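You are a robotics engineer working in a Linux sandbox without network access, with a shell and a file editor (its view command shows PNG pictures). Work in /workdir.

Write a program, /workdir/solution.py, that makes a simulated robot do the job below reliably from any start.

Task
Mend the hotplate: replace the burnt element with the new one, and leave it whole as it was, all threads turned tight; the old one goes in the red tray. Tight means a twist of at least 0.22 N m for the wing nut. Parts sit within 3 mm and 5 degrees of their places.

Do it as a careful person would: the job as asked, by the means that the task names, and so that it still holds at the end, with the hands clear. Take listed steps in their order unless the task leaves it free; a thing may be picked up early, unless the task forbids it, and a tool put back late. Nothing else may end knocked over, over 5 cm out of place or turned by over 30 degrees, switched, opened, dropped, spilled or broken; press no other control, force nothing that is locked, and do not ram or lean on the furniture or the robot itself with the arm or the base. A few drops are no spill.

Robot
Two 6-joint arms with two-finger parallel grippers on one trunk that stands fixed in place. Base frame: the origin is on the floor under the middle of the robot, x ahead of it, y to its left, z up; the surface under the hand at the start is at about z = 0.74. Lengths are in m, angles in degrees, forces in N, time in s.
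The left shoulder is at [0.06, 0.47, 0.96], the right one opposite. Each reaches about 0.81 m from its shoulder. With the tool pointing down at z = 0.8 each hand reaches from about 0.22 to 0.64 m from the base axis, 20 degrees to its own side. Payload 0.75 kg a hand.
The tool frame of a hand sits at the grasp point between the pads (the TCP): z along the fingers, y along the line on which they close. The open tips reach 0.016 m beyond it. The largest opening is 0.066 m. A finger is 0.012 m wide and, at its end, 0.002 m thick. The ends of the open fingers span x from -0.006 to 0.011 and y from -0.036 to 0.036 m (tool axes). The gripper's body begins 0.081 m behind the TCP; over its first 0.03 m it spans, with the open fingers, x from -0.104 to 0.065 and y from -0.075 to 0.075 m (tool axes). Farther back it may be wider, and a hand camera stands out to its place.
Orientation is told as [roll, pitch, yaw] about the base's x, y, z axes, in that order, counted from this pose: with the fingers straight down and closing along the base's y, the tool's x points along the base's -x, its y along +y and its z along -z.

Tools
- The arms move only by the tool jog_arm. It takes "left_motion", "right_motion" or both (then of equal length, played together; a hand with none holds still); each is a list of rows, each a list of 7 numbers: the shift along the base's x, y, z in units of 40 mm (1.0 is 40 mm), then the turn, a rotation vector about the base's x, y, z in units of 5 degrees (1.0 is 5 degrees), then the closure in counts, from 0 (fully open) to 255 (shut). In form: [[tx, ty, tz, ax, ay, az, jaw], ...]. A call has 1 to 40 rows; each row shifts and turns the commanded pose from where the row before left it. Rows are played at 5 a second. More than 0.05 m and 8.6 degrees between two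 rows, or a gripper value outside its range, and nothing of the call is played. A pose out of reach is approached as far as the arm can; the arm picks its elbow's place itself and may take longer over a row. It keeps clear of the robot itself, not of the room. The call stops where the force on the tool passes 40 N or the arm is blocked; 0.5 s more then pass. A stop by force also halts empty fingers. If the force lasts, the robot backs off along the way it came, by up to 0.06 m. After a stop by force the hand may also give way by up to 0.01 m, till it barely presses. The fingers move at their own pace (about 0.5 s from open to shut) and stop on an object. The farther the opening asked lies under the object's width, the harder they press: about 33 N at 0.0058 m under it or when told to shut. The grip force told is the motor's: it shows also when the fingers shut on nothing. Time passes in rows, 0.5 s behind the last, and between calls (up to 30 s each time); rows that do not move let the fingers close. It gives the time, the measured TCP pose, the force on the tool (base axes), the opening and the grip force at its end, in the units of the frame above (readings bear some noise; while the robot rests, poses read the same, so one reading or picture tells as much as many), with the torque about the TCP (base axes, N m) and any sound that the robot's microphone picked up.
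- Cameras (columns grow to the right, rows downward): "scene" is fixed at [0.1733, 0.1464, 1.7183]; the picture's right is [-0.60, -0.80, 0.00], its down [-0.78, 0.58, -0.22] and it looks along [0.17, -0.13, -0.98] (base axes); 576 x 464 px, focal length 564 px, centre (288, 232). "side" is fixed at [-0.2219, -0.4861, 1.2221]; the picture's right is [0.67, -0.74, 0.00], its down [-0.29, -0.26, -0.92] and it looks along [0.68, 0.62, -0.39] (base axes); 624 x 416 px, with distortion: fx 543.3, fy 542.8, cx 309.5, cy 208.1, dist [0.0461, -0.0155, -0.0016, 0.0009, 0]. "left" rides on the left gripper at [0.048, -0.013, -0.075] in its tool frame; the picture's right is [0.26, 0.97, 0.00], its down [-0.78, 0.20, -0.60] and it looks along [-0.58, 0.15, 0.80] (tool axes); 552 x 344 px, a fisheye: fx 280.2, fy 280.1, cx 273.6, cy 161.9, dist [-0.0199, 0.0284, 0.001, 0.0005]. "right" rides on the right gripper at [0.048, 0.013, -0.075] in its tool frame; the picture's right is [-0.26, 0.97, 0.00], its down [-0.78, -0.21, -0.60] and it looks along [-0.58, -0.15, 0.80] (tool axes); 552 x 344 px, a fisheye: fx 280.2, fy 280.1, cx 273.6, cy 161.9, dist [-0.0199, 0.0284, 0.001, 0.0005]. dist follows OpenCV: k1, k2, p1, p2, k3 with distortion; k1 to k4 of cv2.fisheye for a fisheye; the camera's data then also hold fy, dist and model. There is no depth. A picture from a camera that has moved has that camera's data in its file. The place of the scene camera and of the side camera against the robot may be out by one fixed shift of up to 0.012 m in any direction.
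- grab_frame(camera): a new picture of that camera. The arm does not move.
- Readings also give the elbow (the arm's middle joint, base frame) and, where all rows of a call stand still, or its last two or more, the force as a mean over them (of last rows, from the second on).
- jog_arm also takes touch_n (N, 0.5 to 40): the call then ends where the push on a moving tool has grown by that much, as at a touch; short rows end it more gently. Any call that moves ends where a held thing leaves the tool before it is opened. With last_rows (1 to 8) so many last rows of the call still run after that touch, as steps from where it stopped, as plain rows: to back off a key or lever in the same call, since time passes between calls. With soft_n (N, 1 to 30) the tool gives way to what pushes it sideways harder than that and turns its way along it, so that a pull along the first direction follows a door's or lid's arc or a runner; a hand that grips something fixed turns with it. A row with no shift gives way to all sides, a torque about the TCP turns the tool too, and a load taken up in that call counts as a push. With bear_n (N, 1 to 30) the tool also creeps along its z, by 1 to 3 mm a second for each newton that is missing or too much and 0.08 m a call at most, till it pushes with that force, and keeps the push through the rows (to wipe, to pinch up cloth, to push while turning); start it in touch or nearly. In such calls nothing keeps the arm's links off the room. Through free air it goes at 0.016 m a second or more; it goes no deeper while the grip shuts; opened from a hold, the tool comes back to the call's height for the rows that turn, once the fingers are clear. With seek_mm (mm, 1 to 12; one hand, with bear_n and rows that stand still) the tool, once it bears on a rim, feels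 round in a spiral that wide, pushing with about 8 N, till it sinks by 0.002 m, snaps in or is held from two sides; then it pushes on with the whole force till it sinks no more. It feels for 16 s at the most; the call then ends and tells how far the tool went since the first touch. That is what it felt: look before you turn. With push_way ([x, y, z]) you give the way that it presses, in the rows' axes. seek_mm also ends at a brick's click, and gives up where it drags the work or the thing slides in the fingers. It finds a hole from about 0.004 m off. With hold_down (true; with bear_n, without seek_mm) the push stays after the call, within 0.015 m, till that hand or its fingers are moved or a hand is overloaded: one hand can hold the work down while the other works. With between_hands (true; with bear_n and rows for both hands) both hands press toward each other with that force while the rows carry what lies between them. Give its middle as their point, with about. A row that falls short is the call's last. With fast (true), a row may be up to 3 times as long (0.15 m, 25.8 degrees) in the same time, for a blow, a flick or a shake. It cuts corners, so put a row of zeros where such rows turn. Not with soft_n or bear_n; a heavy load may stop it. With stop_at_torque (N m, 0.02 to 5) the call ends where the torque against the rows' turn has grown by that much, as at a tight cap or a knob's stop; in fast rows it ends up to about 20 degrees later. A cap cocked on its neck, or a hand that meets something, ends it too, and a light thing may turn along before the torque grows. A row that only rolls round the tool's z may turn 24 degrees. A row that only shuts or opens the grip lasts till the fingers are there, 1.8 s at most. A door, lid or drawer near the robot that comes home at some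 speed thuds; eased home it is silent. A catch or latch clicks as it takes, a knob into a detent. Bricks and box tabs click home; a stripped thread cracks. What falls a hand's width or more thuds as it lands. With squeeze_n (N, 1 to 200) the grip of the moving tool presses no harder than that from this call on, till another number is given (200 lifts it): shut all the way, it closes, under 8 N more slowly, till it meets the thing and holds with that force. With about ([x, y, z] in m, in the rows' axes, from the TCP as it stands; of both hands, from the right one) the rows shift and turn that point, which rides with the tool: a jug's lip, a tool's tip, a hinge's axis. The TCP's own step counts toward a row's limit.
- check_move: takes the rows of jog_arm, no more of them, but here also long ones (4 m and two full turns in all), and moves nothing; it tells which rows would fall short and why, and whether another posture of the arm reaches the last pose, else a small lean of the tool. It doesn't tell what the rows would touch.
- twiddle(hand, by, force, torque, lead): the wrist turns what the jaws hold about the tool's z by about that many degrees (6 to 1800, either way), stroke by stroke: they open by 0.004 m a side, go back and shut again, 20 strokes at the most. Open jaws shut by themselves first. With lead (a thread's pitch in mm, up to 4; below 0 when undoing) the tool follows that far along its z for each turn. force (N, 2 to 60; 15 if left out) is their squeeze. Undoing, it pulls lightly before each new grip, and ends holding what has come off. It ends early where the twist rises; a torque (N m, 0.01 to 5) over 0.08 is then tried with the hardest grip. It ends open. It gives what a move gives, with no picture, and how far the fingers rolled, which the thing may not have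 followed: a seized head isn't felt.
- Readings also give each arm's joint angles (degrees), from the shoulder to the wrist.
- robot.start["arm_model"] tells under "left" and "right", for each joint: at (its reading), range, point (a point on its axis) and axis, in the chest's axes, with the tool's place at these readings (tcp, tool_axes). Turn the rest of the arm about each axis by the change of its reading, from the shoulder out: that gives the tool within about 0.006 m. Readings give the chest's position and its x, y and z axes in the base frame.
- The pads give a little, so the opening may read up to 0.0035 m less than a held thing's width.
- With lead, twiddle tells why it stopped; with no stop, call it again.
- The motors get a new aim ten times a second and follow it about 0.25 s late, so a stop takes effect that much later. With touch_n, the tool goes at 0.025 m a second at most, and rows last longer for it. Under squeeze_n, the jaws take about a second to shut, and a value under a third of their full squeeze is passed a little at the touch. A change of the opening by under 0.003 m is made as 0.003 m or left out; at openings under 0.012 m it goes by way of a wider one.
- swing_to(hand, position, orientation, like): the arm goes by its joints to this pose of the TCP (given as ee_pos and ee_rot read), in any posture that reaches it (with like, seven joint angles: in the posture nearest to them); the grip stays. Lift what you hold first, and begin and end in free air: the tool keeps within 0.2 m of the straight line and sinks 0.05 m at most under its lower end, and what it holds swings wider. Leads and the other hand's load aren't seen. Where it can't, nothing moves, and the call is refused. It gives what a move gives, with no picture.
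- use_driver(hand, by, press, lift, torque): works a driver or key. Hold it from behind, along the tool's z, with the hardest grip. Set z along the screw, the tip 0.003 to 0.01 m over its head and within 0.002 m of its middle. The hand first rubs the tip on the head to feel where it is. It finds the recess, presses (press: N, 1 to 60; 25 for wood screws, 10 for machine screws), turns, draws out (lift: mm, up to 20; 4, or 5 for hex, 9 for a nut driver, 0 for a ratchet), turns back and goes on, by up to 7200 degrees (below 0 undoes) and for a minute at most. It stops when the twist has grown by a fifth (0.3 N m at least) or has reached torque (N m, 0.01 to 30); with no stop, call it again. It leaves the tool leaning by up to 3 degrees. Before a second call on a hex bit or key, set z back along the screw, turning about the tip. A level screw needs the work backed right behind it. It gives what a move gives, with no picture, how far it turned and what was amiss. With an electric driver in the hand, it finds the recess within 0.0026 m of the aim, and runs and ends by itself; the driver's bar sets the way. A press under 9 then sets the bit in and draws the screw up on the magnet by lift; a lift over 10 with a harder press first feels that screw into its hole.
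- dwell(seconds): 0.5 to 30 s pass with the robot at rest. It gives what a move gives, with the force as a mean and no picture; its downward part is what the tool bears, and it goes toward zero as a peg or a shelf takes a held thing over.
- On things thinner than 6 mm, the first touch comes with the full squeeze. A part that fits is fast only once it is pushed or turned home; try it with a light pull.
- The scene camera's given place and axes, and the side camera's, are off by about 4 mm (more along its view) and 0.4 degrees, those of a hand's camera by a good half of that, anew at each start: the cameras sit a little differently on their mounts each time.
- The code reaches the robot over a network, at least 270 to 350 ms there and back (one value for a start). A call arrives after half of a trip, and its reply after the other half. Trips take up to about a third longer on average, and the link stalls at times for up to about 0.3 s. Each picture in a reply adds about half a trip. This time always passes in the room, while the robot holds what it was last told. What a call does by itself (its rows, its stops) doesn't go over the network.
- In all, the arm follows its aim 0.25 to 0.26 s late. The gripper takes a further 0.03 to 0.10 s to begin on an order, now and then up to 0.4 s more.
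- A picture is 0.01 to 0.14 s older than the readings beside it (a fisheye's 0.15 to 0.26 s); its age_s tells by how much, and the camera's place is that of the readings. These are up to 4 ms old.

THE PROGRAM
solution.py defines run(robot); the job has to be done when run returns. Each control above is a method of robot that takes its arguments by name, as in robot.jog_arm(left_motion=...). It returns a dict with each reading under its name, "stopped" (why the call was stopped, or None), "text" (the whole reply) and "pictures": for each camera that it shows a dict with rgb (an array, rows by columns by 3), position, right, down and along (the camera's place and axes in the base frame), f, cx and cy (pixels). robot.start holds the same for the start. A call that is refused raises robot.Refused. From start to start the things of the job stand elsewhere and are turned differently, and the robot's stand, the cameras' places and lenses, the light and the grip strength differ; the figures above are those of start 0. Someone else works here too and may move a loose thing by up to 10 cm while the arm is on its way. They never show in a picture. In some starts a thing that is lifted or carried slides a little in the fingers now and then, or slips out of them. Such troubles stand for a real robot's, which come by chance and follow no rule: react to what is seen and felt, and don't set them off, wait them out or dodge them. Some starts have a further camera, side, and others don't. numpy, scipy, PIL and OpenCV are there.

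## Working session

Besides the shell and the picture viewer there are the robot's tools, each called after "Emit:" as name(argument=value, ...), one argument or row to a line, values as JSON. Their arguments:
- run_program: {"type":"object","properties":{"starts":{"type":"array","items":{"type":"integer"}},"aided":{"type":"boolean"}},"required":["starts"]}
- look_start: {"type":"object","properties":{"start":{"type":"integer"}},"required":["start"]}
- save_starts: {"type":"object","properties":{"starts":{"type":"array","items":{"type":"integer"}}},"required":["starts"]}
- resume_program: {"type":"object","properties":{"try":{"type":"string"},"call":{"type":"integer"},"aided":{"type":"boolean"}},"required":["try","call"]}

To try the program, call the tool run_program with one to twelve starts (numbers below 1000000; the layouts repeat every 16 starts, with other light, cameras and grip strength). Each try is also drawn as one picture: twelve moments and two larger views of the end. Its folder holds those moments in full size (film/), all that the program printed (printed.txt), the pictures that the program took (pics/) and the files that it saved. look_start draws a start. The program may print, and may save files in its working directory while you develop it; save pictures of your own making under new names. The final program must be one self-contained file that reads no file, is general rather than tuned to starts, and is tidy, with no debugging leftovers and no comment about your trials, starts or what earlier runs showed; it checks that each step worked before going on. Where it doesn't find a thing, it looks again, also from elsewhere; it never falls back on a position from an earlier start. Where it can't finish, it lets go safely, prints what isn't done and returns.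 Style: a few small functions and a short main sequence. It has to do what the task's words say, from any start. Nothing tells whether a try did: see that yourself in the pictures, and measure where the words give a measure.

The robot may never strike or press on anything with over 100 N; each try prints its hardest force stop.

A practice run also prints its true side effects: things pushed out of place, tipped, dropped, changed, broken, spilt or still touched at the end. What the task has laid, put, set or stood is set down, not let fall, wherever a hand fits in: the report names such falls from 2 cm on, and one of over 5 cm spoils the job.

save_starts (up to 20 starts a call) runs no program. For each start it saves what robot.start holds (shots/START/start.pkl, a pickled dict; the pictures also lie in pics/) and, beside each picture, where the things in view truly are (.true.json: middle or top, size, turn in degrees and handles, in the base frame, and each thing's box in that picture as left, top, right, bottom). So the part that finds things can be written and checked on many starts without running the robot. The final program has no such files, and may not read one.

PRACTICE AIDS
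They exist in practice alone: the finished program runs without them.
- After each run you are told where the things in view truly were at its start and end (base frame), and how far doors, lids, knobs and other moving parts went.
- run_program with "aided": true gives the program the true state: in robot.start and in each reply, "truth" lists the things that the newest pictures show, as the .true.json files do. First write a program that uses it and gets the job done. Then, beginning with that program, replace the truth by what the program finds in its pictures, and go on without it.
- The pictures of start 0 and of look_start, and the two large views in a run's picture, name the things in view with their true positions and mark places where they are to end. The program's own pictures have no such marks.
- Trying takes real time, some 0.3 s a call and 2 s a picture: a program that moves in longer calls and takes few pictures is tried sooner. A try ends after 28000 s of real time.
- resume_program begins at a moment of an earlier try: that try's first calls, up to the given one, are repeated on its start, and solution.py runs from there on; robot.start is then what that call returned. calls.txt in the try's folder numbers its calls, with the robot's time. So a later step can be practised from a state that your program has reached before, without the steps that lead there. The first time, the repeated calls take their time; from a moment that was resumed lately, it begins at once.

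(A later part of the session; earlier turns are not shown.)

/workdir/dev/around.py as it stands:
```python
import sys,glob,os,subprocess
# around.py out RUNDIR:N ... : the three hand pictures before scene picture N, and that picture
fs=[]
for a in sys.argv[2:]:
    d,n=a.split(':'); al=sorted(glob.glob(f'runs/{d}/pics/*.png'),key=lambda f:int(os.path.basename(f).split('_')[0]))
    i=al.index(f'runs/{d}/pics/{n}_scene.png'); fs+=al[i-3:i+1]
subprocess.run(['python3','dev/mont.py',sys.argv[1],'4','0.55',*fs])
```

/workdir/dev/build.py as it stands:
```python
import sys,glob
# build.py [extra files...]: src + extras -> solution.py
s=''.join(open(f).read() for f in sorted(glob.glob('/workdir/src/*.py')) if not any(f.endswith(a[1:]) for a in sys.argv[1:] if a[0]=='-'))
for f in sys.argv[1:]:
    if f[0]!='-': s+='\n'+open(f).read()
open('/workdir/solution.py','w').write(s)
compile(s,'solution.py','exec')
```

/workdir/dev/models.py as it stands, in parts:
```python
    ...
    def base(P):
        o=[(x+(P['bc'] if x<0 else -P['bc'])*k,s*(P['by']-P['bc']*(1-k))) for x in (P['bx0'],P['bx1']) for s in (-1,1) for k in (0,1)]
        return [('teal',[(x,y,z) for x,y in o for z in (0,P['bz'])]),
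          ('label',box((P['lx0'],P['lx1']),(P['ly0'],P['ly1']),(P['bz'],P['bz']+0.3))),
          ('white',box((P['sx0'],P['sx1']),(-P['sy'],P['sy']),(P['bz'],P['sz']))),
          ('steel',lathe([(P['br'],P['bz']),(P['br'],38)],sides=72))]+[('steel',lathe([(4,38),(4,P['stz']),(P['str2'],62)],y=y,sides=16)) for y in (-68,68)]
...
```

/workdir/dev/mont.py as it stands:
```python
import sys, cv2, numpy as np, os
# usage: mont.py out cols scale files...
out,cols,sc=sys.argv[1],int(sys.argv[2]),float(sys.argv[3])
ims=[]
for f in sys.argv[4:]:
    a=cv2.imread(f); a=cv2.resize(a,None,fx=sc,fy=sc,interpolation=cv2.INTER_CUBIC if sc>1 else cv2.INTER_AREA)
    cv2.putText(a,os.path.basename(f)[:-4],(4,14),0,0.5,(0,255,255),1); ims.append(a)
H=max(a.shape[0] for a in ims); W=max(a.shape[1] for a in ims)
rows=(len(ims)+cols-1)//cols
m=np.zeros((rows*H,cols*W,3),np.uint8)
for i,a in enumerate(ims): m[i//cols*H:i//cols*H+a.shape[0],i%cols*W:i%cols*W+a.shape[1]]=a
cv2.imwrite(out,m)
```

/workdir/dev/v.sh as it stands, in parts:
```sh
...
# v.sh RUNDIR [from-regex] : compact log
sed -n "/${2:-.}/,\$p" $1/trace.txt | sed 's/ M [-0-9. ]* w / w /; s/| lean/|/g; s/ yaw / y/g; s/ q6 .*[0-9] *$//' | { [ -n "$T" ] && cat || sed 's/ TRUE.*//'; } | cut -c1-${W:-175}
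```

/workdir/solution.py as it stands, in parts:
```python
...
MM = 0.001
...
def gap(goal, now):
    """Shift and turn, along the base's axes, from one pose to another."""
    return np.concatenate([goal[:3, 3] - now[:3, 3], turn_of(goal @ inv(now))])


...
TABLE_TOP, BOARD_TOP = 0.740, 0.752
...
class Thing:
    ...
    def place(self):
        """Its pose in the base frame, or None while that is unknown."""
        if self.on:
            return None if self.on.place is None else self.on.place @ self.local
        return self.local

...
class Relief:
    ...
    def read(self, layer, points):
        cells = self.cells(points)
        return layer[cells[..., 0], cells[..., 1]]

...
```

```bash
cd /workdir && f=runs/042_start617/trace.txt; grep -n "Trouble" -B7 -A14 $f | grep -v "loc \|find tray\|find board\|find burnt" | sed 's/ M [-0-9. ]* w / w /; s/| lean/|/g; s/ yaw / y/g; s/ TRUE.*//' | cut -c1-170; grep -c stroke $f; grep "stroke" $f | grep -c "left the tool"; md5sum solution.py
```

```text
4-     #1 find new element True 0.90/819/n1 d - at (32.0 -220.6 -13.3 | 0.9 0.8 y0.1) on None
5-     #1 find left wing nut True 0.86/143/n1 d -18.4 3.2 -0.8 -1.0 2.9 -2.4 at (-6.2 195.4 -0.8 | 2.9 0.9 y-2.5) on None
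6-     #1 find right wing nut True 0.94/139/n45 d -25.3 1.2 26.1 124.1 29.7 -55.8 at (30.7 -143.7 26.1 | 28.0 41.9 y-173.5) on None
7-== checkpoint 0 at call 1
8-== take_off right wing nut  real 60s cpu 6s
9-  no plan
10:Trouble: no hand can bring the right wing nut to its place.
11-     #2 find hotplate True 0.90/604/n1 d -0.0 0.0 0.0 0.0 0.0 0.0 at (427.8 74.9 752.0 | 0.0 0.0 y0.0) on None
14-     #2 find new element True 0.91/823/n1 d -1.3 1.0 3.5 1.2 0.5 -0.2 at (30.7 -219.6 -9.8 | 1.4 -0.4 y-0.1) on None
15-     #2 find left wing nut True 0.94/140/n1 d -0.3 -0.8 1.2 3.1 1.4 2.8 at (-6.5 194.6 0.5 | 4.3 -2.1 y0.6) on None
16-     #2 find right wing nut True 0.89/141/n1 d 0.4 0.8 -1.9 -9.1 -4.7 -2.6 at (31.1 -143.0 24.2 | 27.9 44.6 y173.8) on None
17-== checkpoint 1 at call 2
18-== take_off cover  real 65s cpu 7s
19-  plan cover left w27 cost 2.7 from (-0.0 0.0 69.0 | -0.0 0.0 y-0.0) to (-66.9 309.5 31.0 | -0.0 0.0 y-0.0) last True 0.2s
20-[624.0 #5] left go miss 0.4 -2.8 -0.7 -0.2 0.1 -0.0 (-61.2 60.1 200.7 | -0.1 -0.2 y-47.0) F -9.1 10.8 -3.3 w 65.8 q6 0.6 
21-     calibrated left True -1.6 0.9 0.2 -0.0 -0.1 0.0
24-[626.7 #7] left go miss 0.8 -2.2 0.1 -0.2 -0.0 0.1 (-38.9 23.6 185.7 | 0.0 -0.2 y-46.3) F -10.9 9.8 -1.9 w 65.8 q6 0.1 
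25
0
a39fca9e847a9afea243074690a01fa8  solution.py
```

Emit:
run_program(
  starts=[704,705,706,707,708,709,710,711,712,713,714,715],
)

```text
start 704: the program ran to its end; ended at 1517 s after 817 calls; force stops 0; side effects: none; picture: runs/043_start704/film.png
truly, at the start (base frame, m): new element middle [0.373, -0.037, 0.774], turned -80.0 degrees; plate cover middle [0.39, 0.18, 0.808], turned -90.0 degrees; wing nut middle [0.39, 0.248, 0.806], turned -90.0 degrees; wing nut middle [0.39, 0.112, 0.806], turned -90.0 degrees; burnt element middle [0.359, 0.18, 0.788], turned -90.0 degrees; hot tray top [0.37, -0.187, 0.756], turned -90.0 degrees; red tray middle [0.37, -0.187, 0.767], turned -90.0 degrees; hotplate middle [0.37, 0.18, 0.783], turned -90.0 degrees; repair board middle [0.35, 0.18, 0.754], turned -90.0 degrees; hotplate leaflet middle [0.648, 0.064, 0.873], turned -91.0 degrees
truly, at the end (base frame, m): new element middle [0.356, 0.183, 0.788], turned -91.0 degrees; plate cover middle [0.387, 0.183, 0.808], turned -91.0 degrees; wing nut middle [0.387, 0.251, 0.806], turned -121.0 degrees; wing nut middle [0.386, 0.115, 0.806], turned -146.0 degrees; burnt element middle [0.37, -0.186, 0.768], turned -90.0 degrees; hot tray top [0.37, -0.186, 0.756], turned -90.0 degrees; red tray middle [0.37, -0.186, 0.767], turned -90.0 degrees; hotplate middle [0.367, 0.183, 0.783], turned -91.0 degrees; repair board middle [0.35, 0.181, 0.754], turned -90.0 degrees

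start 705: the program ran to its end; ended at 1556 s after 881 calls; force stops 0; side effects: none; picture: runs/043_start705/film.png
truly, at the start (base frame, m): new element middle [0.389, -0.09, 0.774], turned -90.0 degrees; plate cover middle [0.39, 0.13, 0.808], turned -90.0 degrees; wing nut middle [0.39, 0.198, 0.806], turned -90.0 degrees; wing nut middle [0.39, 0.062, 0.806], turned -90.0 degrees; burnt element middle [0.359, 0.13, 0.788], turned -90.0 degrees; hot tray top [0.37, -0.237, 0.756], turned -90.0 degrees; red tray middle [0.37, -0.237, 0.767], turned -90.0 degrees; hotplate middle [0.37, 0.13, 0.783], turned -90.0 degrees; repair board middle [0.35, 0.13, 0.754], turned -90.0 degrees; hotplate leaflet middle [0.677, 0.077, 0.873], turned -94.0 degrees
truly, at the end (base frame, m): new element middle [0.359, 0.13, 0.788], turned -90.0 degrees; plate cover middle [0.39, 0.13, 0.808], turned -90.0 degrees; wing nut middle [0.39, 0.198, 0.806], turned -131.0 degrees; wing nut middle [0.39, 0.062, 0.806], turned -107.0 degrees; burnt element middle [0.371, -0.236, 0.768], turned -90.0 degrees; hot tray top [0.37, -0.237, 0.756], turned -90.0 degrees; red tray middle [0.37, -0.237, 0.767], turned -90.0 degrees; hotplate middle [0.37, 0.13, 0.783], turned -90.0 degrees; repair board middle [0.35, 0.13, 0.754], turned -90.0 degrees

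start 706: the program ran to its end; ended at 1572 s after 841 calls; force stops 0; side effects: none; picture: runs/043_start706/film.png
truly, at the start (base frame, m): new element middle [0.355, 0.017, 0.774], turned -74.0 degrees; plate cover middle [0.39, 0.23, 0.808], turned -90.0 degrees; wing nut middle [0.39, 0.298, 0.806], turned -90.0 degrees; wing nut middle [0.39, 0.162, 0.806], turned -90.0 degrees; burnt element middle [0.359, 0.23, 0.788], turned -90.0 degrees; hot tray top [0.37, -0.137, 0.756], turned -90.0 degrees; red tray middle [0.37, -0.137, 0.767], turned -90.0 degrees; hotplate middle [0.37, 0.23, 0.783], turned -90.0 degrees; repair board middle [0.35, 0.23, 0.754], turned -90.0 degrees; hotplate leaflet middle [0.667, 0.219, 0.873], turned -91.0 degrees
truly, at the end (base frame, m): new element middle [0.36, 0.23, 0.788], turned -90.0 degrees; plate cover middle [0.392, 0.23, 0.808], turned -90.0 degrees; wing nut middle [0.391, 0.298, 0.806], turned -129.0 degrees; wing nut middle [0.391, 0.162, 0.806], turned -124.0 degrees; burnt element middle [0.37, -0.137, 0.768], turned -90.0 degrees; hot tray top [0.371, -0.137, 0.756], turned -90.0 degrees; hotplate middle [0.371, 0.23, 0.783], turned -90.0 degrees; repair board middle [0.351, 0.23, 0.754], turned -90.0 degrees; red tray middle [0.371, -0.137, 0.767], turned -90.0 degrees

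start 707: the program ran to its end; ended at 1524 s after 828 calls; force stops 0; side effects: none; picture: runs/043_start707/film.png
truly, at the start (base frame, m): new element middle [0.389, -0.04, 0.774], turned -90.0 degrees; plate cover middle [0.39, 0.18, 0.808], turned -90.0 degrees; wing nut middle [0.39, 0.248, 0.806], turned -90.0 degrees; wing nut middle [0.39, 0.112, 0.806], turned -90.0 degrees; burnt element middle [0.359, 0.18, 0.788], turned -90.0 degrees; hot tray top [0.37, -0.187, 0.756], turned -90.0 degrees; red tray middle [0.37, -0.187, 0.767], turned -90.0 degrees; hotplate middle [0.37, 0.18, 0.783], turned -90.0 degrees; repair board middle [0.35, 0.18, 0.754], turned -90.0 degrees; hotplate leaflet middle [0.66, 0.099, 0.873], turned -92.0 degrees
truly, at the end (base frame, m): new element middle [0.36, 0.179, 0.788], turned -90.0 degrees; plate cover middle [0.39, 0.18, 0.808], turned -90.0 degrees; wing nut middle [0.391, 0.248, 0.806], turned -111.0 degrees; wing nut middle [0.39, 0.112, 0.806], turned -133.0 degrees; burnt element middle [0.37, -0.189, 0.768], turned -90.0 degrees; hot tray top [0.37, -0.187, 0.756], turned -90.0 degrees; hotplate middle [0.37, 0.18, 0.783], turned -90.0 degrees; repair board middle [0.35, 0.18, 0.754], turned -90.0 degrees; red tray middle [0.37, -0.187, 0.767], turned -90.0 degrees
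Trouble: the cover slipped out of the fingers.

start 708: the program ran to its end; ended at 1578 s after 831 calls; force stops 0; side effects: none; picture: runs/043_start708/film.png
truly, at the start (base frame, m): new element middle [0.389, -0.09, 0.774], turned -90.0 degrees; plate cover middle [0.39, 0.13, 0.808], turned -90.0 degrees; wing nut middle [0.39, 0.198, 0.806], turned -90.0 degrees; wing nut middle [0.39, 0.062, 0.806], turned -90.0 degrees; burnt element middle [0.359, 0.13, 0.788], turned -90.0 degrees; hot tray top [0.37, -0.237, 0.756], turned -90.0 degrees; hotplate middle [0.37, 0.13, 0.783], turned -90.0 degrees; repair board middle [0.35, 0.13, 0.754], turned -90.0 degrees; red tray middle [0.37, -0.237, 0.767], turned -90.0 degrees; hotplate leaflet middle [0.67, 0.124, 0.873], turned -93.0 degrees
truly, at the end (base frame, m): new element middle [0.358, 0.131, 0.788], turned -90.0 degrees; plate cover middle [0.39, 0.13, 0.808], turned -90.0 degrees; wing nut middle [0.389, 0.199, 0.806], turned -123.0 degrees; wing nut middle [0.389, 0.063, 0.806], turned -152.0 degrees; burnt element middle [0.37, -0.237, 0.768], turned -90.0 degrees; hot tray top [0.37, -0.237, 0.756], turned -90.0 degrees; red tray middle [0.37, -0.237, 0.767], turned -90.0 degrees; hotplate middle [0.369, 0.131, 0.783], turned -90.0 degrees; repair board middle [0.35, 0.13, 0.754], turned -90.0 degrees

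start 709: the program ran to its end; ended at 1661 s after 917 calls; force stops 0; side effects: none; picture: runs/043_start709/film.png
truly, at the start (base frame, m): new element middle [0.333, -0.061, 0.764], turned -7.0 degrees; plate cover middle [0.44, 0.13, 0.808], turned -90.0 degrees; wing nut middle [0.44, 0.198, 0.806], turned -90.0 degrees; wing nut middle [0.44, 0.062, 0.806], turned -90.0 degrees; burnt element middle [0.409, 0.13, 0.788], turned -90.0 degrees; hot tray top [0.42, -0.237, 0.756], turned -90.0 degrees; hotplate middle [0.42, 0.13, 0.783], turned -90.0 degrees; repair board middle [0.4, 0.13, 0.754], turned -90.0 degrees; red tray middle [0.42, -0.237, 0.767], turned -90.0 degrees; hotplate leaflet middle [0.721, 0.074, 0.873], turned -84.0 degrees
truly, at the end (base frame, m): new element middle [0.41, 0.129, 0.788], turned -90.0 degrees; plate cover middle [0.441, 0.129, 0.808], turned -90.0 degrees; wing nut middle [0.441, 0.197, 0.806], turned -130.0 degrees; wing nut middle [0.441, 0.061, 0.806], turned -112.0 degrees; burnt element middle [0.421, -0.237, 0.768], turned -90.0 degrees; hot tray top [0.421, -0.237, 0.756], turned -90.0 degrees; red tray middle [0.421, -0.237, 0.767], turned -90.0 degrees; hotplate middle [0.421, 0.129, 0.783], turned -90.0 degrees; repair board middle [0.401, 0.13, 0.754], turned -90.0 degrees

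start 710: the program ran to its end; ended at 1550 s after 861 calls; force stops 0; side effects: none; picture: runs/043_start710/film.png
truly, at the start (base frame, m): new element middle [0.471, -0.05, 0.771], turned 104.0 degrees; plate cover middle [0.44, 0.13, 0.808], turned -90.0 degrees; wing nut middle [0.44, 0.198, 0.806], turned -90.0 degrees; wing nut middle [0.44, 0.062, 0.806], turned -90.0 degrees; burnt element middle [0.409, 0.13, 0.788], turned -90.0 degrees; hot tray top [0.42, -0.237, 0.756], turned -90.0 degrees; red tray middle [0.42, -0.237, 0.767], turned -90.0 degrees; hotplate middle [0.42, 0.13, 0.783], turned -90.0 degrees; repair board middle [0.4, 0.13, 0.754], turned -90.0 degrees; hotplate leaflet middle [0.711, 0.135, 0.873], turned -87.0 degrees
truly, at the end (base frame, m): new element middle [0.408, 0.131, 0.788], turned -90.0 degrees; plate cover middle [0.44, 0.131, 0.808], turned -90.0 degrees; wing nut middle [0.44, 0.199, 0.806], turned -128.0 degrees; wing nut middle [0.439, 0.063, 0.806], turned -123.0 degrees; burnt element middle [0.42, -0.236, 0.768], turned -90.0 degrees; hot tray top [0.42, -0.237, 0.756], turned -90.0 degrees; red tray middle [0.42, -0.237, 0.767], turned -90.0 degrees; hotplate middle [0.419, 0.131, 0.783], turned -90.0 degrees; repair board middle [0.4, 0.13, 0.754], turned -90.0 degrees

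start 711: the program ran to its end; ended at 1491 s after 807 calls; force stops 0; side effects: none; picture: runs/043_start711/film.png
truly, at the start (base frame, m): new element middle [0.387, -0.053, 0.771], turned -78.0 degrees; plate cover middle [0.39, 0.13, 0.808], turned -90.0 degrees; wing nut middle [0.39, 0.198, 0.806], turned -90.0 degrees; wing nut middle [0.39, 0.062, 0.806], turned -90.0 degrees; burnt element middle [0.359, 0.13, 0.788], turned -90.0 degrees; hot tray top [0.37, -0.237, 0.756], turned -90.0 degrees; red tray middle [0.37, -0.237, 0.767], turned -90.0 degrees; hotplate middle [0.37, 0.13, 0.783], turned -90.0 degrees; repair board middle [0.35, 0.13, 0.754], turned -90.0 degrees; hotplate leaflet middle [0.647, 0.114, 0.873], turned -96.0 degrees
truly, at the end (base frame, m): new element middle [0.358, 0.132, 0.788], turned -90.0 degrees; plate cover middle [0.389, 0.132, 0.808], turned -90.0 degrees; wing nut middle [0.389, 0.2, 0.806], turned -163.0 degrees; wing nut middle [0.389, 0.064, 0.806], turned -128.0 degrees; burnt element middle [0.369, -0.235, 0.768], turned -90.0 degrees; hot tray top [0.37, -0.236, 0.756], turned -90.0 degrees; red tray middle [0.37, -0.236, 0.767], turned -90.0 degrees; hotplate middle [0.369, 0.132, 0.783], turned -90.0 degrees; repair board middle [0.35, 0.131, 0.754], turned -90.0 degrees

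start 712: the program ran to its end; ended at 1609 s after 895 calls; force stops 0; side effects: none; picture: runs/043_start712/film.png
truly, at the start (base frame, m): new element middle [0.496, 0.011, 0.77], turned -86.0 degrees; plate cover middle [0.49, 0.18, 0.808], turned -90.0 degrees; wing nut middle [0.49, 0.248, 0.806], turned -90.0 degrees; wing nut middle [0.49, 0.112, 0.806], turned -90.0 degrees; burnt element middle [0.459, 0.18, 0.788], turned -90.0 degrees; hot tray top [0.47, -0.187, 0.756], turned -90.0 degrees; red tray middle [0.47, -0.187, 0.767], turned -90.0 degrees; hotplate middle [0.47, 0.18, 0.783], turned -90.0 degrees; repair board middle [0.45, 0.18, 0.754], turned -90.0 degrees
truly, at the end (base frame, m): new element middle [0.46, 0.18, 0.788], turned -90.0 degrees; plate cover middle [0.491, 0.179, 0.808], turned -90.0 degrees; wing nut middle [0.49, 0.248, 0.806], turned -134.0 degrees; wing nut middle [0.49, 0.112, 0.806], turned -147.0 degrees; burnt element middle [0.471, -0.186, 0.768], turned -90.0 degrees; hot tray top [0.471, -0.187, 0.756], turned -90.0 degrees; repair board middle [0.45, 0.18, 0.754], turned -90.0 degrees; hotplate middle [0.47, 0.18, 0.783], turned -90.0 degrees; red tray middle [0.471, -0.187, 0.767], turned -90.0 degrees
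Trouble: the cover slipped out of the fingers.
Trouble: the cover slipped out of the fingers.

start 713: the program ran to its end; ended at 1682 s after 905 calls; force stops 0; side effects: none; picture: runs/043_start713/film.png
truly, at the start (base frame, m): new element middle [0.439, -0.14, 0.774], turned -90.0 degrees; plate cover middle [0.44, 0.08, 0.808], turned -90.0 degrees; wing nut middle [0.44, 0.148, 0.806], turned -90.0 degrees; wing nut middle [0.44, 0.012, 0.806], turned -90.0 degrees; burnt element middle [0.409, 0.08, 0.788], turned -90.0 degrees; hot tray top [0.42, -0.287, 0.756], turned -90.0 degrees; hotplate middle [0.42, 0.08, 0.783], turned -90.0 degrees; red tray middle [0.42, -0.287, 0.767], turned -90.0 degrees; repair board middle [0.4, 0.08, 0.754], turned -90.0 degrees
truly, at the end (base frame, m): new element middle [0.409, 0.08, 0.788], turned -90.0 degrees; plate cover middle [0.44, 0.08, 0.808], turned -90.0 degrees; wing nut middle [0.44, 0.148, 0.806], turned -113.0 degrees; wing nut middle [0.439, 0.012, 0.806], turned -6.0 degrees; burnt element middle [0.421, -0.287, 0.768], turned 90.0 degrees; hot tray top [0.42, -0.287, 0.756], turned -90.0 degrees; red tray middle [0.42, -0.287, 0.767], turned -90.0 degrees; hotplate middle [0.42, 0.08, 0.783], turned -90.0 degrees; repair board middle [0.4, 0.08, 0.754], turned -90.0 degrees

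start 714: the program ran to its end; ended at 1698 s after 911 calls; force stops 0; side effects: none; picture: runs/043_start714/film.png
truly, at the start (base frame, m): new element middle [0.353, -0.092, 0.77], turned -77.0 degrees; plate cover middle [0.44, 0.08, 0.808], turned -90.0 degrees; wing nut middle [0.44, 0.148, 0.806], turned -90.0 degrees; wing nut middle [0.44, 0.012, 0.806], turned -90.0 degrees; burnt element middle [0.409, 0.08, 0.788], turned -90.0 degrees; hot tray top [0.42, -0.287, 0.756], turned -90.0 degrees; red tray middle [0.42, -0.287, 0.767], turned -90.0 degrees; hotplate middle [0.42, 0.08, 0.783], turned -90.0 degrees; repair board middle [0.4, 0.08, 0.754], turned -90.0 degrees; hotplate leaflet middle [0.688, -0.023, 0.873], turned -89.0 degrees
truly, at the end (base frame, m): new element middle [0.409, 0.08, 0.788], turned -90.0 degrees; plate cover middle [0.439, 0.08, 0.808], turned -90.0 degrees; wing nut middle [0.44, 0.148, 0.806], turned 93.0 degrees; wing nut middle [0.44, 0.012, 0.806], turned -159.0 degrees; burnt element middle [0.42, -0.286, 0.768], turned -90.0 degrees; hot tray top [0.42, -0.287, 0.756], turned -90.0 degrees; red tray middle [0.42, -0.287, 0.767], turned -90.0 degrees; hotplate middle [0.42, 0.08, 0.783], turned -90.0 degrees; repair board middle [0.4, 0.08, 0.754], turned -90.0 degrees

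start 715: the program ran to its end; ended at 1554 s after 834 calls; force stops 0; side effects: none; picture: runs/043_start715/film.png
truly, at the start (base frame, m): new element middle [0.389, -0.19, 0.774], turned -90.0 degrees; plate cover middle [0.39, 0.03, 0.808], turned -90.0 degrees; wing nut middle [0.39, 0.098, 0.806], turned -90.0 degrees; wing nut middle [0.39, -0.038, 0.806], turned -90.0 degrees; burnt element middle [0.359, 0.03, 0.788], turned -90.0 degrees; hot tray top [0.37, -0.337, 0.756], turned -90.0 degrees; hotplate middle [0.37, 0.03, 0.783], turned -90.0 degrees; repair board middle [0.35, 0.03, 0.754], turned -90.0 degrees; red tray middle [0.37, -0.337, 0.767], turned -90.0 degrees; hotplate leaflet middle [0.662, -0.021, 0.873], turned -93.0 degrees
truly, at the end (base frame, m): new element middle [0.359, 0.03, 0.788], turned -90.0 degrees; plate cover middle [0.391, 0.03, 0.808], turned -90.0 degrees; wing nut middle [0.39, 0.099, 0.806], turned -130.0 degrees; wing nut middle [0.391, -0.037, 0.806], turned -125.0 degrees; burnt element middle [0.372, -0.335, 0.768], turned -90.0 degrees; hot tray top [0.37, -0.337, 0.756], turned -90.0 degrees; red tray middle [0.37, -0.337, 0.767], turned -90.0 degrees
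Trouble: the right camera does not see the right wing nut.
```

```bash
cd /workdir && cp solution.py dev/final_v5.py
python3 dev/mont.py tmp/end43.png 6 0.42 $(for s in $(seq 704 715); do cp runs/043_start$s/film/11_*.png tmp/e$s.png; echo tmp/e$s.png; done); for s in 707 712 715; do ls runs/043_start$s/pics | grep scene.png | sort -n | tr '\n' ' '; echo; done
sc(){ ls runs/043_start$1/pics | grep scene.png | sort -n | sed -n $2p | cut -d_ -f1; }
python3 dev/around.py tmp/tr43.png 043_start707:$(sc 707 3) 043_start712:$(sc 712 3) 043_start712:$(sc 712 4) 043_start715:$(sc 715 3)
```

```text
000_scene.png 012_scene.png 365_scene.png 893_scene.png 
000_scene.png 012_scene.png 387_scene.png 420_scene.png 960_scene.png 
000_scene.png 011_scene.png 732_scene.png 898_scene.png 
```

View /workdir/tmp/end43.png

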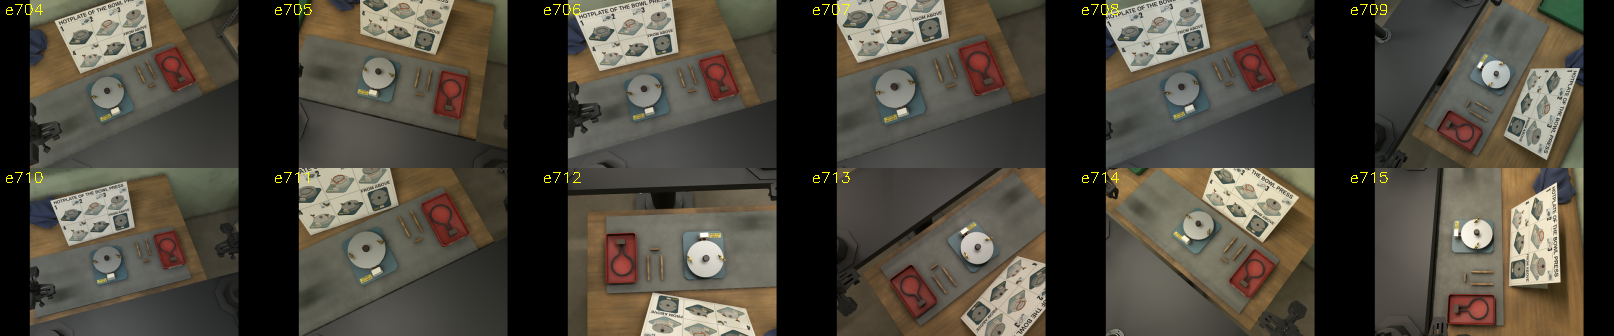

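View /workdir/tmp/tr43.png

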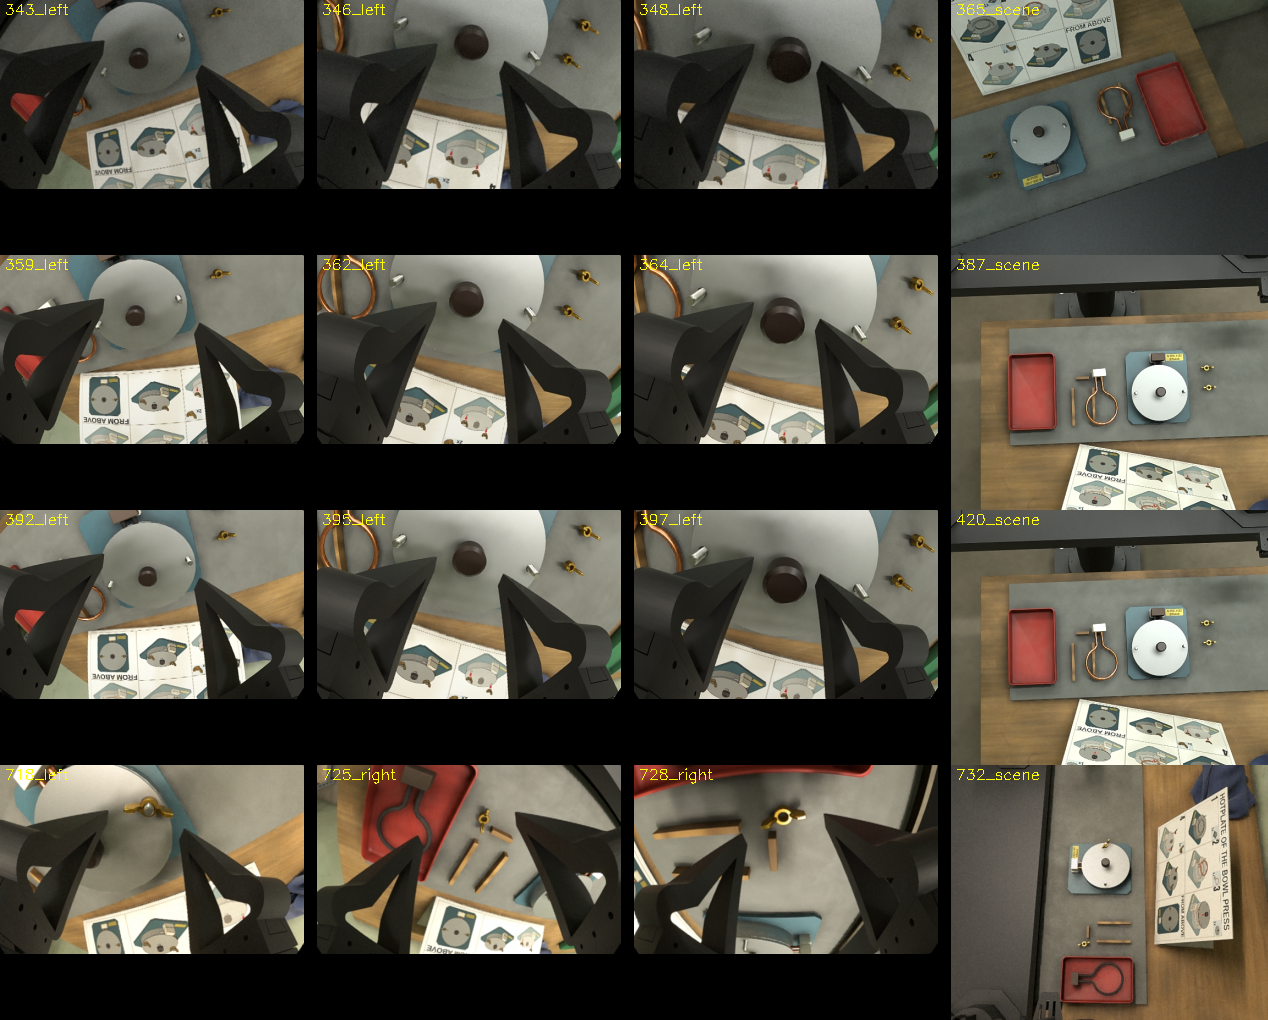

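```bash
cd /workdir && md5sum solution.py dev/final_v5.py && wc -l solution.py src/*.py && cat src/h_job.py
```

```text
a39fca9e847a9afea243074690a01fa8  solution.py
a39fca9e847a9afea243074690a01fa8  dev/final_v5.py
  1559 solution.py
    87 src/a_geom.py
    78 src/b_shape.py
   201 src/c_view.py
    44 src/c_wsearch.py
   157 src/d_parts.py
   348 src/e_hand.py
   249 src/f_bench.py
   283 src/g_move.py
   112 src/h_job.py
  3118 total


# ---------------------------------------------------------------- the job

def take_off(bench, part):
    if part in bench.nuts and part.on is bench.base:
        unscrew(bench, part)
    elif part in bench.nuts and part.on is None and part.place[2, 3] < BOARD_TOP + 25 * MM:
        return  # a nut that has fallen beside the hotplate is easier to get at once the elements are out of its way
    if not bench.lies_free(part):
        set_aside(bench, part)


def in_the_tray(element):
    return np.array([at(0, 0, 4 * MM - BOARD_TOP, yaw) @ at(31 * MM) @ element.lying for yaw in (0, 180)])


def take_out(bench, element):
    """Straight to the tray if the way is easy; else aside, till the other element has made room."""
    leg = plan(bench, element, in_the_tray(element), bench.tray)
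    (discard if leg and leg.cost < 13 else take_off)(bench, element)


def discard(bench, element):
    if not bench.in_tray(element):
        move(bench, element, in_the_tray(element), bench.tray)
    if not bench.in_tray(element):
        raise Trouble(f'the {element.name} does not lie in the tray')


def check_on(bench, element):
    bench.survey(element)
    discard(bench, element)


def put_in(bench, part):
    move(bench, part, part.seat[None], bench.base)
    if part.on is not bench.base or not near(part.local, part.seat, 2.8 * MM, 3):
        raise Trouble(f'the {part.name} does not sit right')


def screw_on(bench, nut):
    if nut.on is not bench.base:
        start = raised(nut.seat, THREAD_TOP - COVER_TOP)
        move(bench, nut, np.array([start @ at(yaw=yaw) for yaw in range(0, 180, 15)]), bench.base)
    screw_down(bench, nut)


def back_off(bench):
    """Opens the hands that hold nothing and lifts them off the work."""
    for hand in bench.hands:
        if not near(hand.place, hand.home, 0.05, 20):
            if not hand.load:
                hand.grip(max(WINGS_CLEAR, float(hand['grip_width'])))
            hand.go(hand.arm.at_height(hand.place, hand.place[2, 3] + 30 * MM), pace=0.008)


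def attempt(bench, step, thing, tries=8):
    """Does a step; after trouble it takes a fresh look at the bench and tries again."""
    for number in range(tries):
        try:
            if number or bench.new.place is None:
                back_off(bench)
                bench.survey(thing if number else None, closely=number % 3 == 2)
            if number in (2, 5) and bench.holder(thing):
                set_aside(bench, thing)
            step(bench, thing)
            return True
        except Trouble as trouble:
            print(f'Trouble: {trouble}.')
    return False


def put_back(bench, hand):
    """Lowers the load, by feel alone, where it was taken from."""
    tool = hand.load.lifted_from @ hand.hold.tool
    with suppress(Trouble):
        bench.travel(hand, hand.arm.at_height(tool, tool[2, 3] + 0.1))
        hand.force(raised(hand.place, tool[2, 3] - 5 * MM - hand.place[2, 3]), 5)
        hand.ease()
        hand.let_go(None)


def finish(bench):
    """Sets down whatever is still held and takes the hands clear."""
    for hand in bench.hands:
        if hand.load:
            attempt(bench, set_aside, hand.load, 2)
        if hand.load:
            put_back(bench, hand)
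    for _ in range(3):
        try:
            back_off(bench)
            return bench.park(*bench.hands)
        except Trouble as trouble:
            print(f'Trouble: {trouble}.')


def job(bench):
    return [*((take_off, part) for part in (*bench.nuts, bench.cover)),
            (take_out, bench.burnt), (put_in, bench.new), (discard, bench.burnt), (put_in, bench.cover),
            *((screw_on, nut) for nut in bench.nuts), (check_on, bench.burnt)]


def run(robot):
    bench = Bench(robot)
    steps = job(bench)
    while steps and attempt(bench, *steps[0]):
        steps.pop(0)
    finish(bench)
    for step, thing in steps:
        print(f'Not done: {step.__name__.replace("_", " ")} the {thing.name}.')
```

```bash
cd /workdir && grep -n "def gap" -A6 src/*.py && grep -n "def lies_free" -A14 src/*.py && sed -n 1,60p src/d_parts.py
```

```text
src/a_geom.py:61:def gap(goal, now):
src/a_geom.py-62-    """Shift and turn, along the base's axes, from one pose to another."""
src/a_geom.py-63-    return np.concatenate([goal[:3, 3] - now[:3, 3], turn_of(goal @ inv(now))])
src/a_geom.py-64-
src/a_geom.py-65-
src/a_geom.py-66-def near(one, other, distance, angle):
src/a_geom.py-67-    twist = gap(one, other)
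src/f_bench.py:46:    def lies_free(self, thing):
src/f_bench.py-47-        """Whether a thing lies on the bare board, clear of all else."""
src/f_bench.py-48-        relief = self.relief(0, thing)
src/f_bench.py-49-        return thing.on is None and relief.read(relief.room, carry(thing.place, thing.shape.filled)).min() > 3 * MM
src/f_bench.py-50-
src/f_bench.py-51-    def in_tray(self, thing):
src/f_bench.py-52-        points = carry(inv(self.tray.place) @ thing.place, thing.shape.sketch)
src/f_bench.py-53-        return thing.on is None and (np.abs(points) < (0.108, 0.066, 0.06)).all()
src/f_bench.py-54-
src/f_bench.py-55-    def expected(self, thing):
src/f_bench.py-56-        """Poses to try for a thing where it should be, each with how far off it may be."""
src/f_bench.py-57-        if thing is self.board:
src/f_bench.py-58-            return [(place, STANDING) for place in (self.base.place, self.tray.place @ inv(TRAY_ON_BOARD))]
src/f_bench.py-59-        if thing.on is self.base and thing in self.nuts:
src/f_bench.py-60-            return [(thing.place @ at(yaw=turn), ON_SEAT) for turn in (0, 30, -30, 60, -60, 90)]


# ---------------------------------------------------------------- the parts
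# The hotplate's frame stands on the board under the cover's middle, with the socket toward -x.
# Cover, elements and board are drawn where they belong in that frame; nuts and tray have theirs at their feet.

TABLE_TOP, BOARD_TOP = 0.740, 0.752
STUD_Y = (68 * MM, -68 * MM)
COVER_TOP, THREAD_TOP, PITCH = 43 * MM, 50.7 * MM, 1.25 * MM
TRAY_ON_BOARD = at(-20 * MM, -367 * MM)


def arc(radius, end, count):
    return [(radius * np.cos(a), radius * np.sin(a)) for a in np.radians(np.linspace(-end, end, count))]


def element_shape(plug_paint, tube_paint):
    leg = [(-92, 9.1), (-54, 9.1), (-51, 10)]
    path = [(x, -y) for x, y in leg] + arc(46.4, 159.5, 25) + leg[::-1]
    return Shape([(plug_paint, box((-113.2, -91.8), (-18.7, 18.7), (30, 52.3)))]
                 + [('mirror', lathe([(2, 18), (2, 30)], -102.5, y, sides=6)) for y in (-9, 9)]
                 + [(tube_paint, piece) for piece in tube([(x, y, 34) for x, y in path], 3.85)], 1.5)


def tray_shape():
    def posts(radius, z):
        return [(np.sign(np.cos(corner)) * 100 + radius * np.cos(corner + a),
                 np.sign(np.sin(corner)) * 57.5 + radius * np.sin(corner + a), z)
                for corner in np.radians([45, 135, 225, 315]) for a in np.radians([-45, 0, 45])]

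    wall = np.stack([posts(7, 0), posts(10, 27), posts(10, 30), posts(7, 30), posts(4, 4)], axis=1)
    return Shape([('red', posts(7, 0) + posts(7, 4))]
                 + [('red', np.vstack(pair)) for pair in zip(wall, np.roll(wall, 1, axis=0))])


BASE = Shape([('teal', box((-128, 88), (-77.3, 77.3), (0, 8)) + box((-113.3, 73.3), (-92, 92), (0, 8))),
              ('label', box((-116.3, -96), (29, 81.2), (8, 8.3))),
              ('white', box((-115, -90), (-21.6, 21.6), (8, 30))),
              ('mirror', lathe([(80, 8), (80, 39.5)], sides=48))]
             + [('steel', lathe([(4, 38), (4, 59), (2.5, 62)], y=y / MM, sides=16)) for y in STUD_Y])
COVER = Shape([('steel', lathe([(79.8, 38), (79.8, 42.6)], sides=72)),
               ('mirror', lathe([(6.5, 43), (6.5, 54)], sides=12)),
               ('knob', lathe([(13.9, 54), (13.9, 69.2), (10.8, 72.5)]))]
              + [('hole', lathe([(4.8, 42.6), (4.8, 42.7)], y=y / MM, sides=32)) for y in STUD_Y])
WING = [(7, 0.5), (18.4, 10.3), (18.8, 20.7), (12.3, 21), (7, 12.3)]
NUT = Shape([('brass', lathe([(7.9, 0), (7.9, 9.8)]))]
            + [('brass', [(x, side * y, z) for y, z in WING for x in (-1.6, 1.6)]) for side in (-1, 1)], 1.0)
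NEW, BURNT, TRAY = element_shape('white', 'copper'), element_shape('scorched', 'soot'), tray_shape()
BOARD = Shape([('board', box((-215, 135), (-440, 440), (-12, 0))), ('wood', box((-58, -50), (-242, -198), (0, 16)))]
              + [('wood', box((-25, 85), (y - 4, y + 4), (0, 16))) for y in (-190, -250)])
LEAFLET_ROOM = Shape([('mirror', box((140 + 14 * k, 400), (-440, 440), (0, 40 * (k + 1)))) for k in range(7)], 50)
FINGER = Shape([('finger', box((-1.5, 8.4), (0, 1.75), (16,)) + box((-21.9, 20.2), (5.5, 26), (-42,)))])
KNUCKLE = Shape([('mirror', box((-26, 25), (3, 31), (-70, -37)))])
GRIPPER_BODY = Shape([('mirror', box((-35, 35), (-75, 75), (-170, -81))),
                      ('mirror', box((-115, -35), (-28, 28), (-140, -88))),
                      ('mirror', box((35, 66), (-30, 30), (-100, -62)))], 10)

Grip = namedtuple('Grip', 'tool width bother')
PAD = at(z=-9 * MM)  # the tool frame, seen from the middle of the pads
LEANS = (0, 4, -4, 8, -8, 13, -13, 19, -19, 26, -26, 34, -34)
```

```bash
cd /workdir && python3 - <<'EOF'
p='src/h_job.py'
s=open(p).read()
old="""    elif part in bench.nuts and part.on is None and part.place[2, 3] < BOARD_TOP + 25 * MM:
"""
new="""    elif part in bench.nuts and part.on is None and np.linalg.norm(gap(part.place, bench.base.place)[:2]) > 88 * MM:
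"""
assert old in s
s=s.replace(old,new)
open(p,'w').write(s)
EOF
python3 dev/build.py && md5sum solution.py && awk 'length>120' solution.py | wc -l && diff solution.py dev/final_v5.py; cp solution.py dev/final_v6.py; timeout 560 python3 dev/mock.py 79 1 2>&1 | tail -5
```

```text
5cd4ef1c18f19d1b630268f0615b9f21  solution.py
0
1455c1455
<     elif part in bench.nuts and part.on is None and np.linalg.norm(gap(part.place, bench.base.place)[:2]) > 88 * MM:
---
>     elif part in bench.nuts and part.on is None and part.place[2, 3] < BOARD_TOP + 25 * MM:
jobs 16
```

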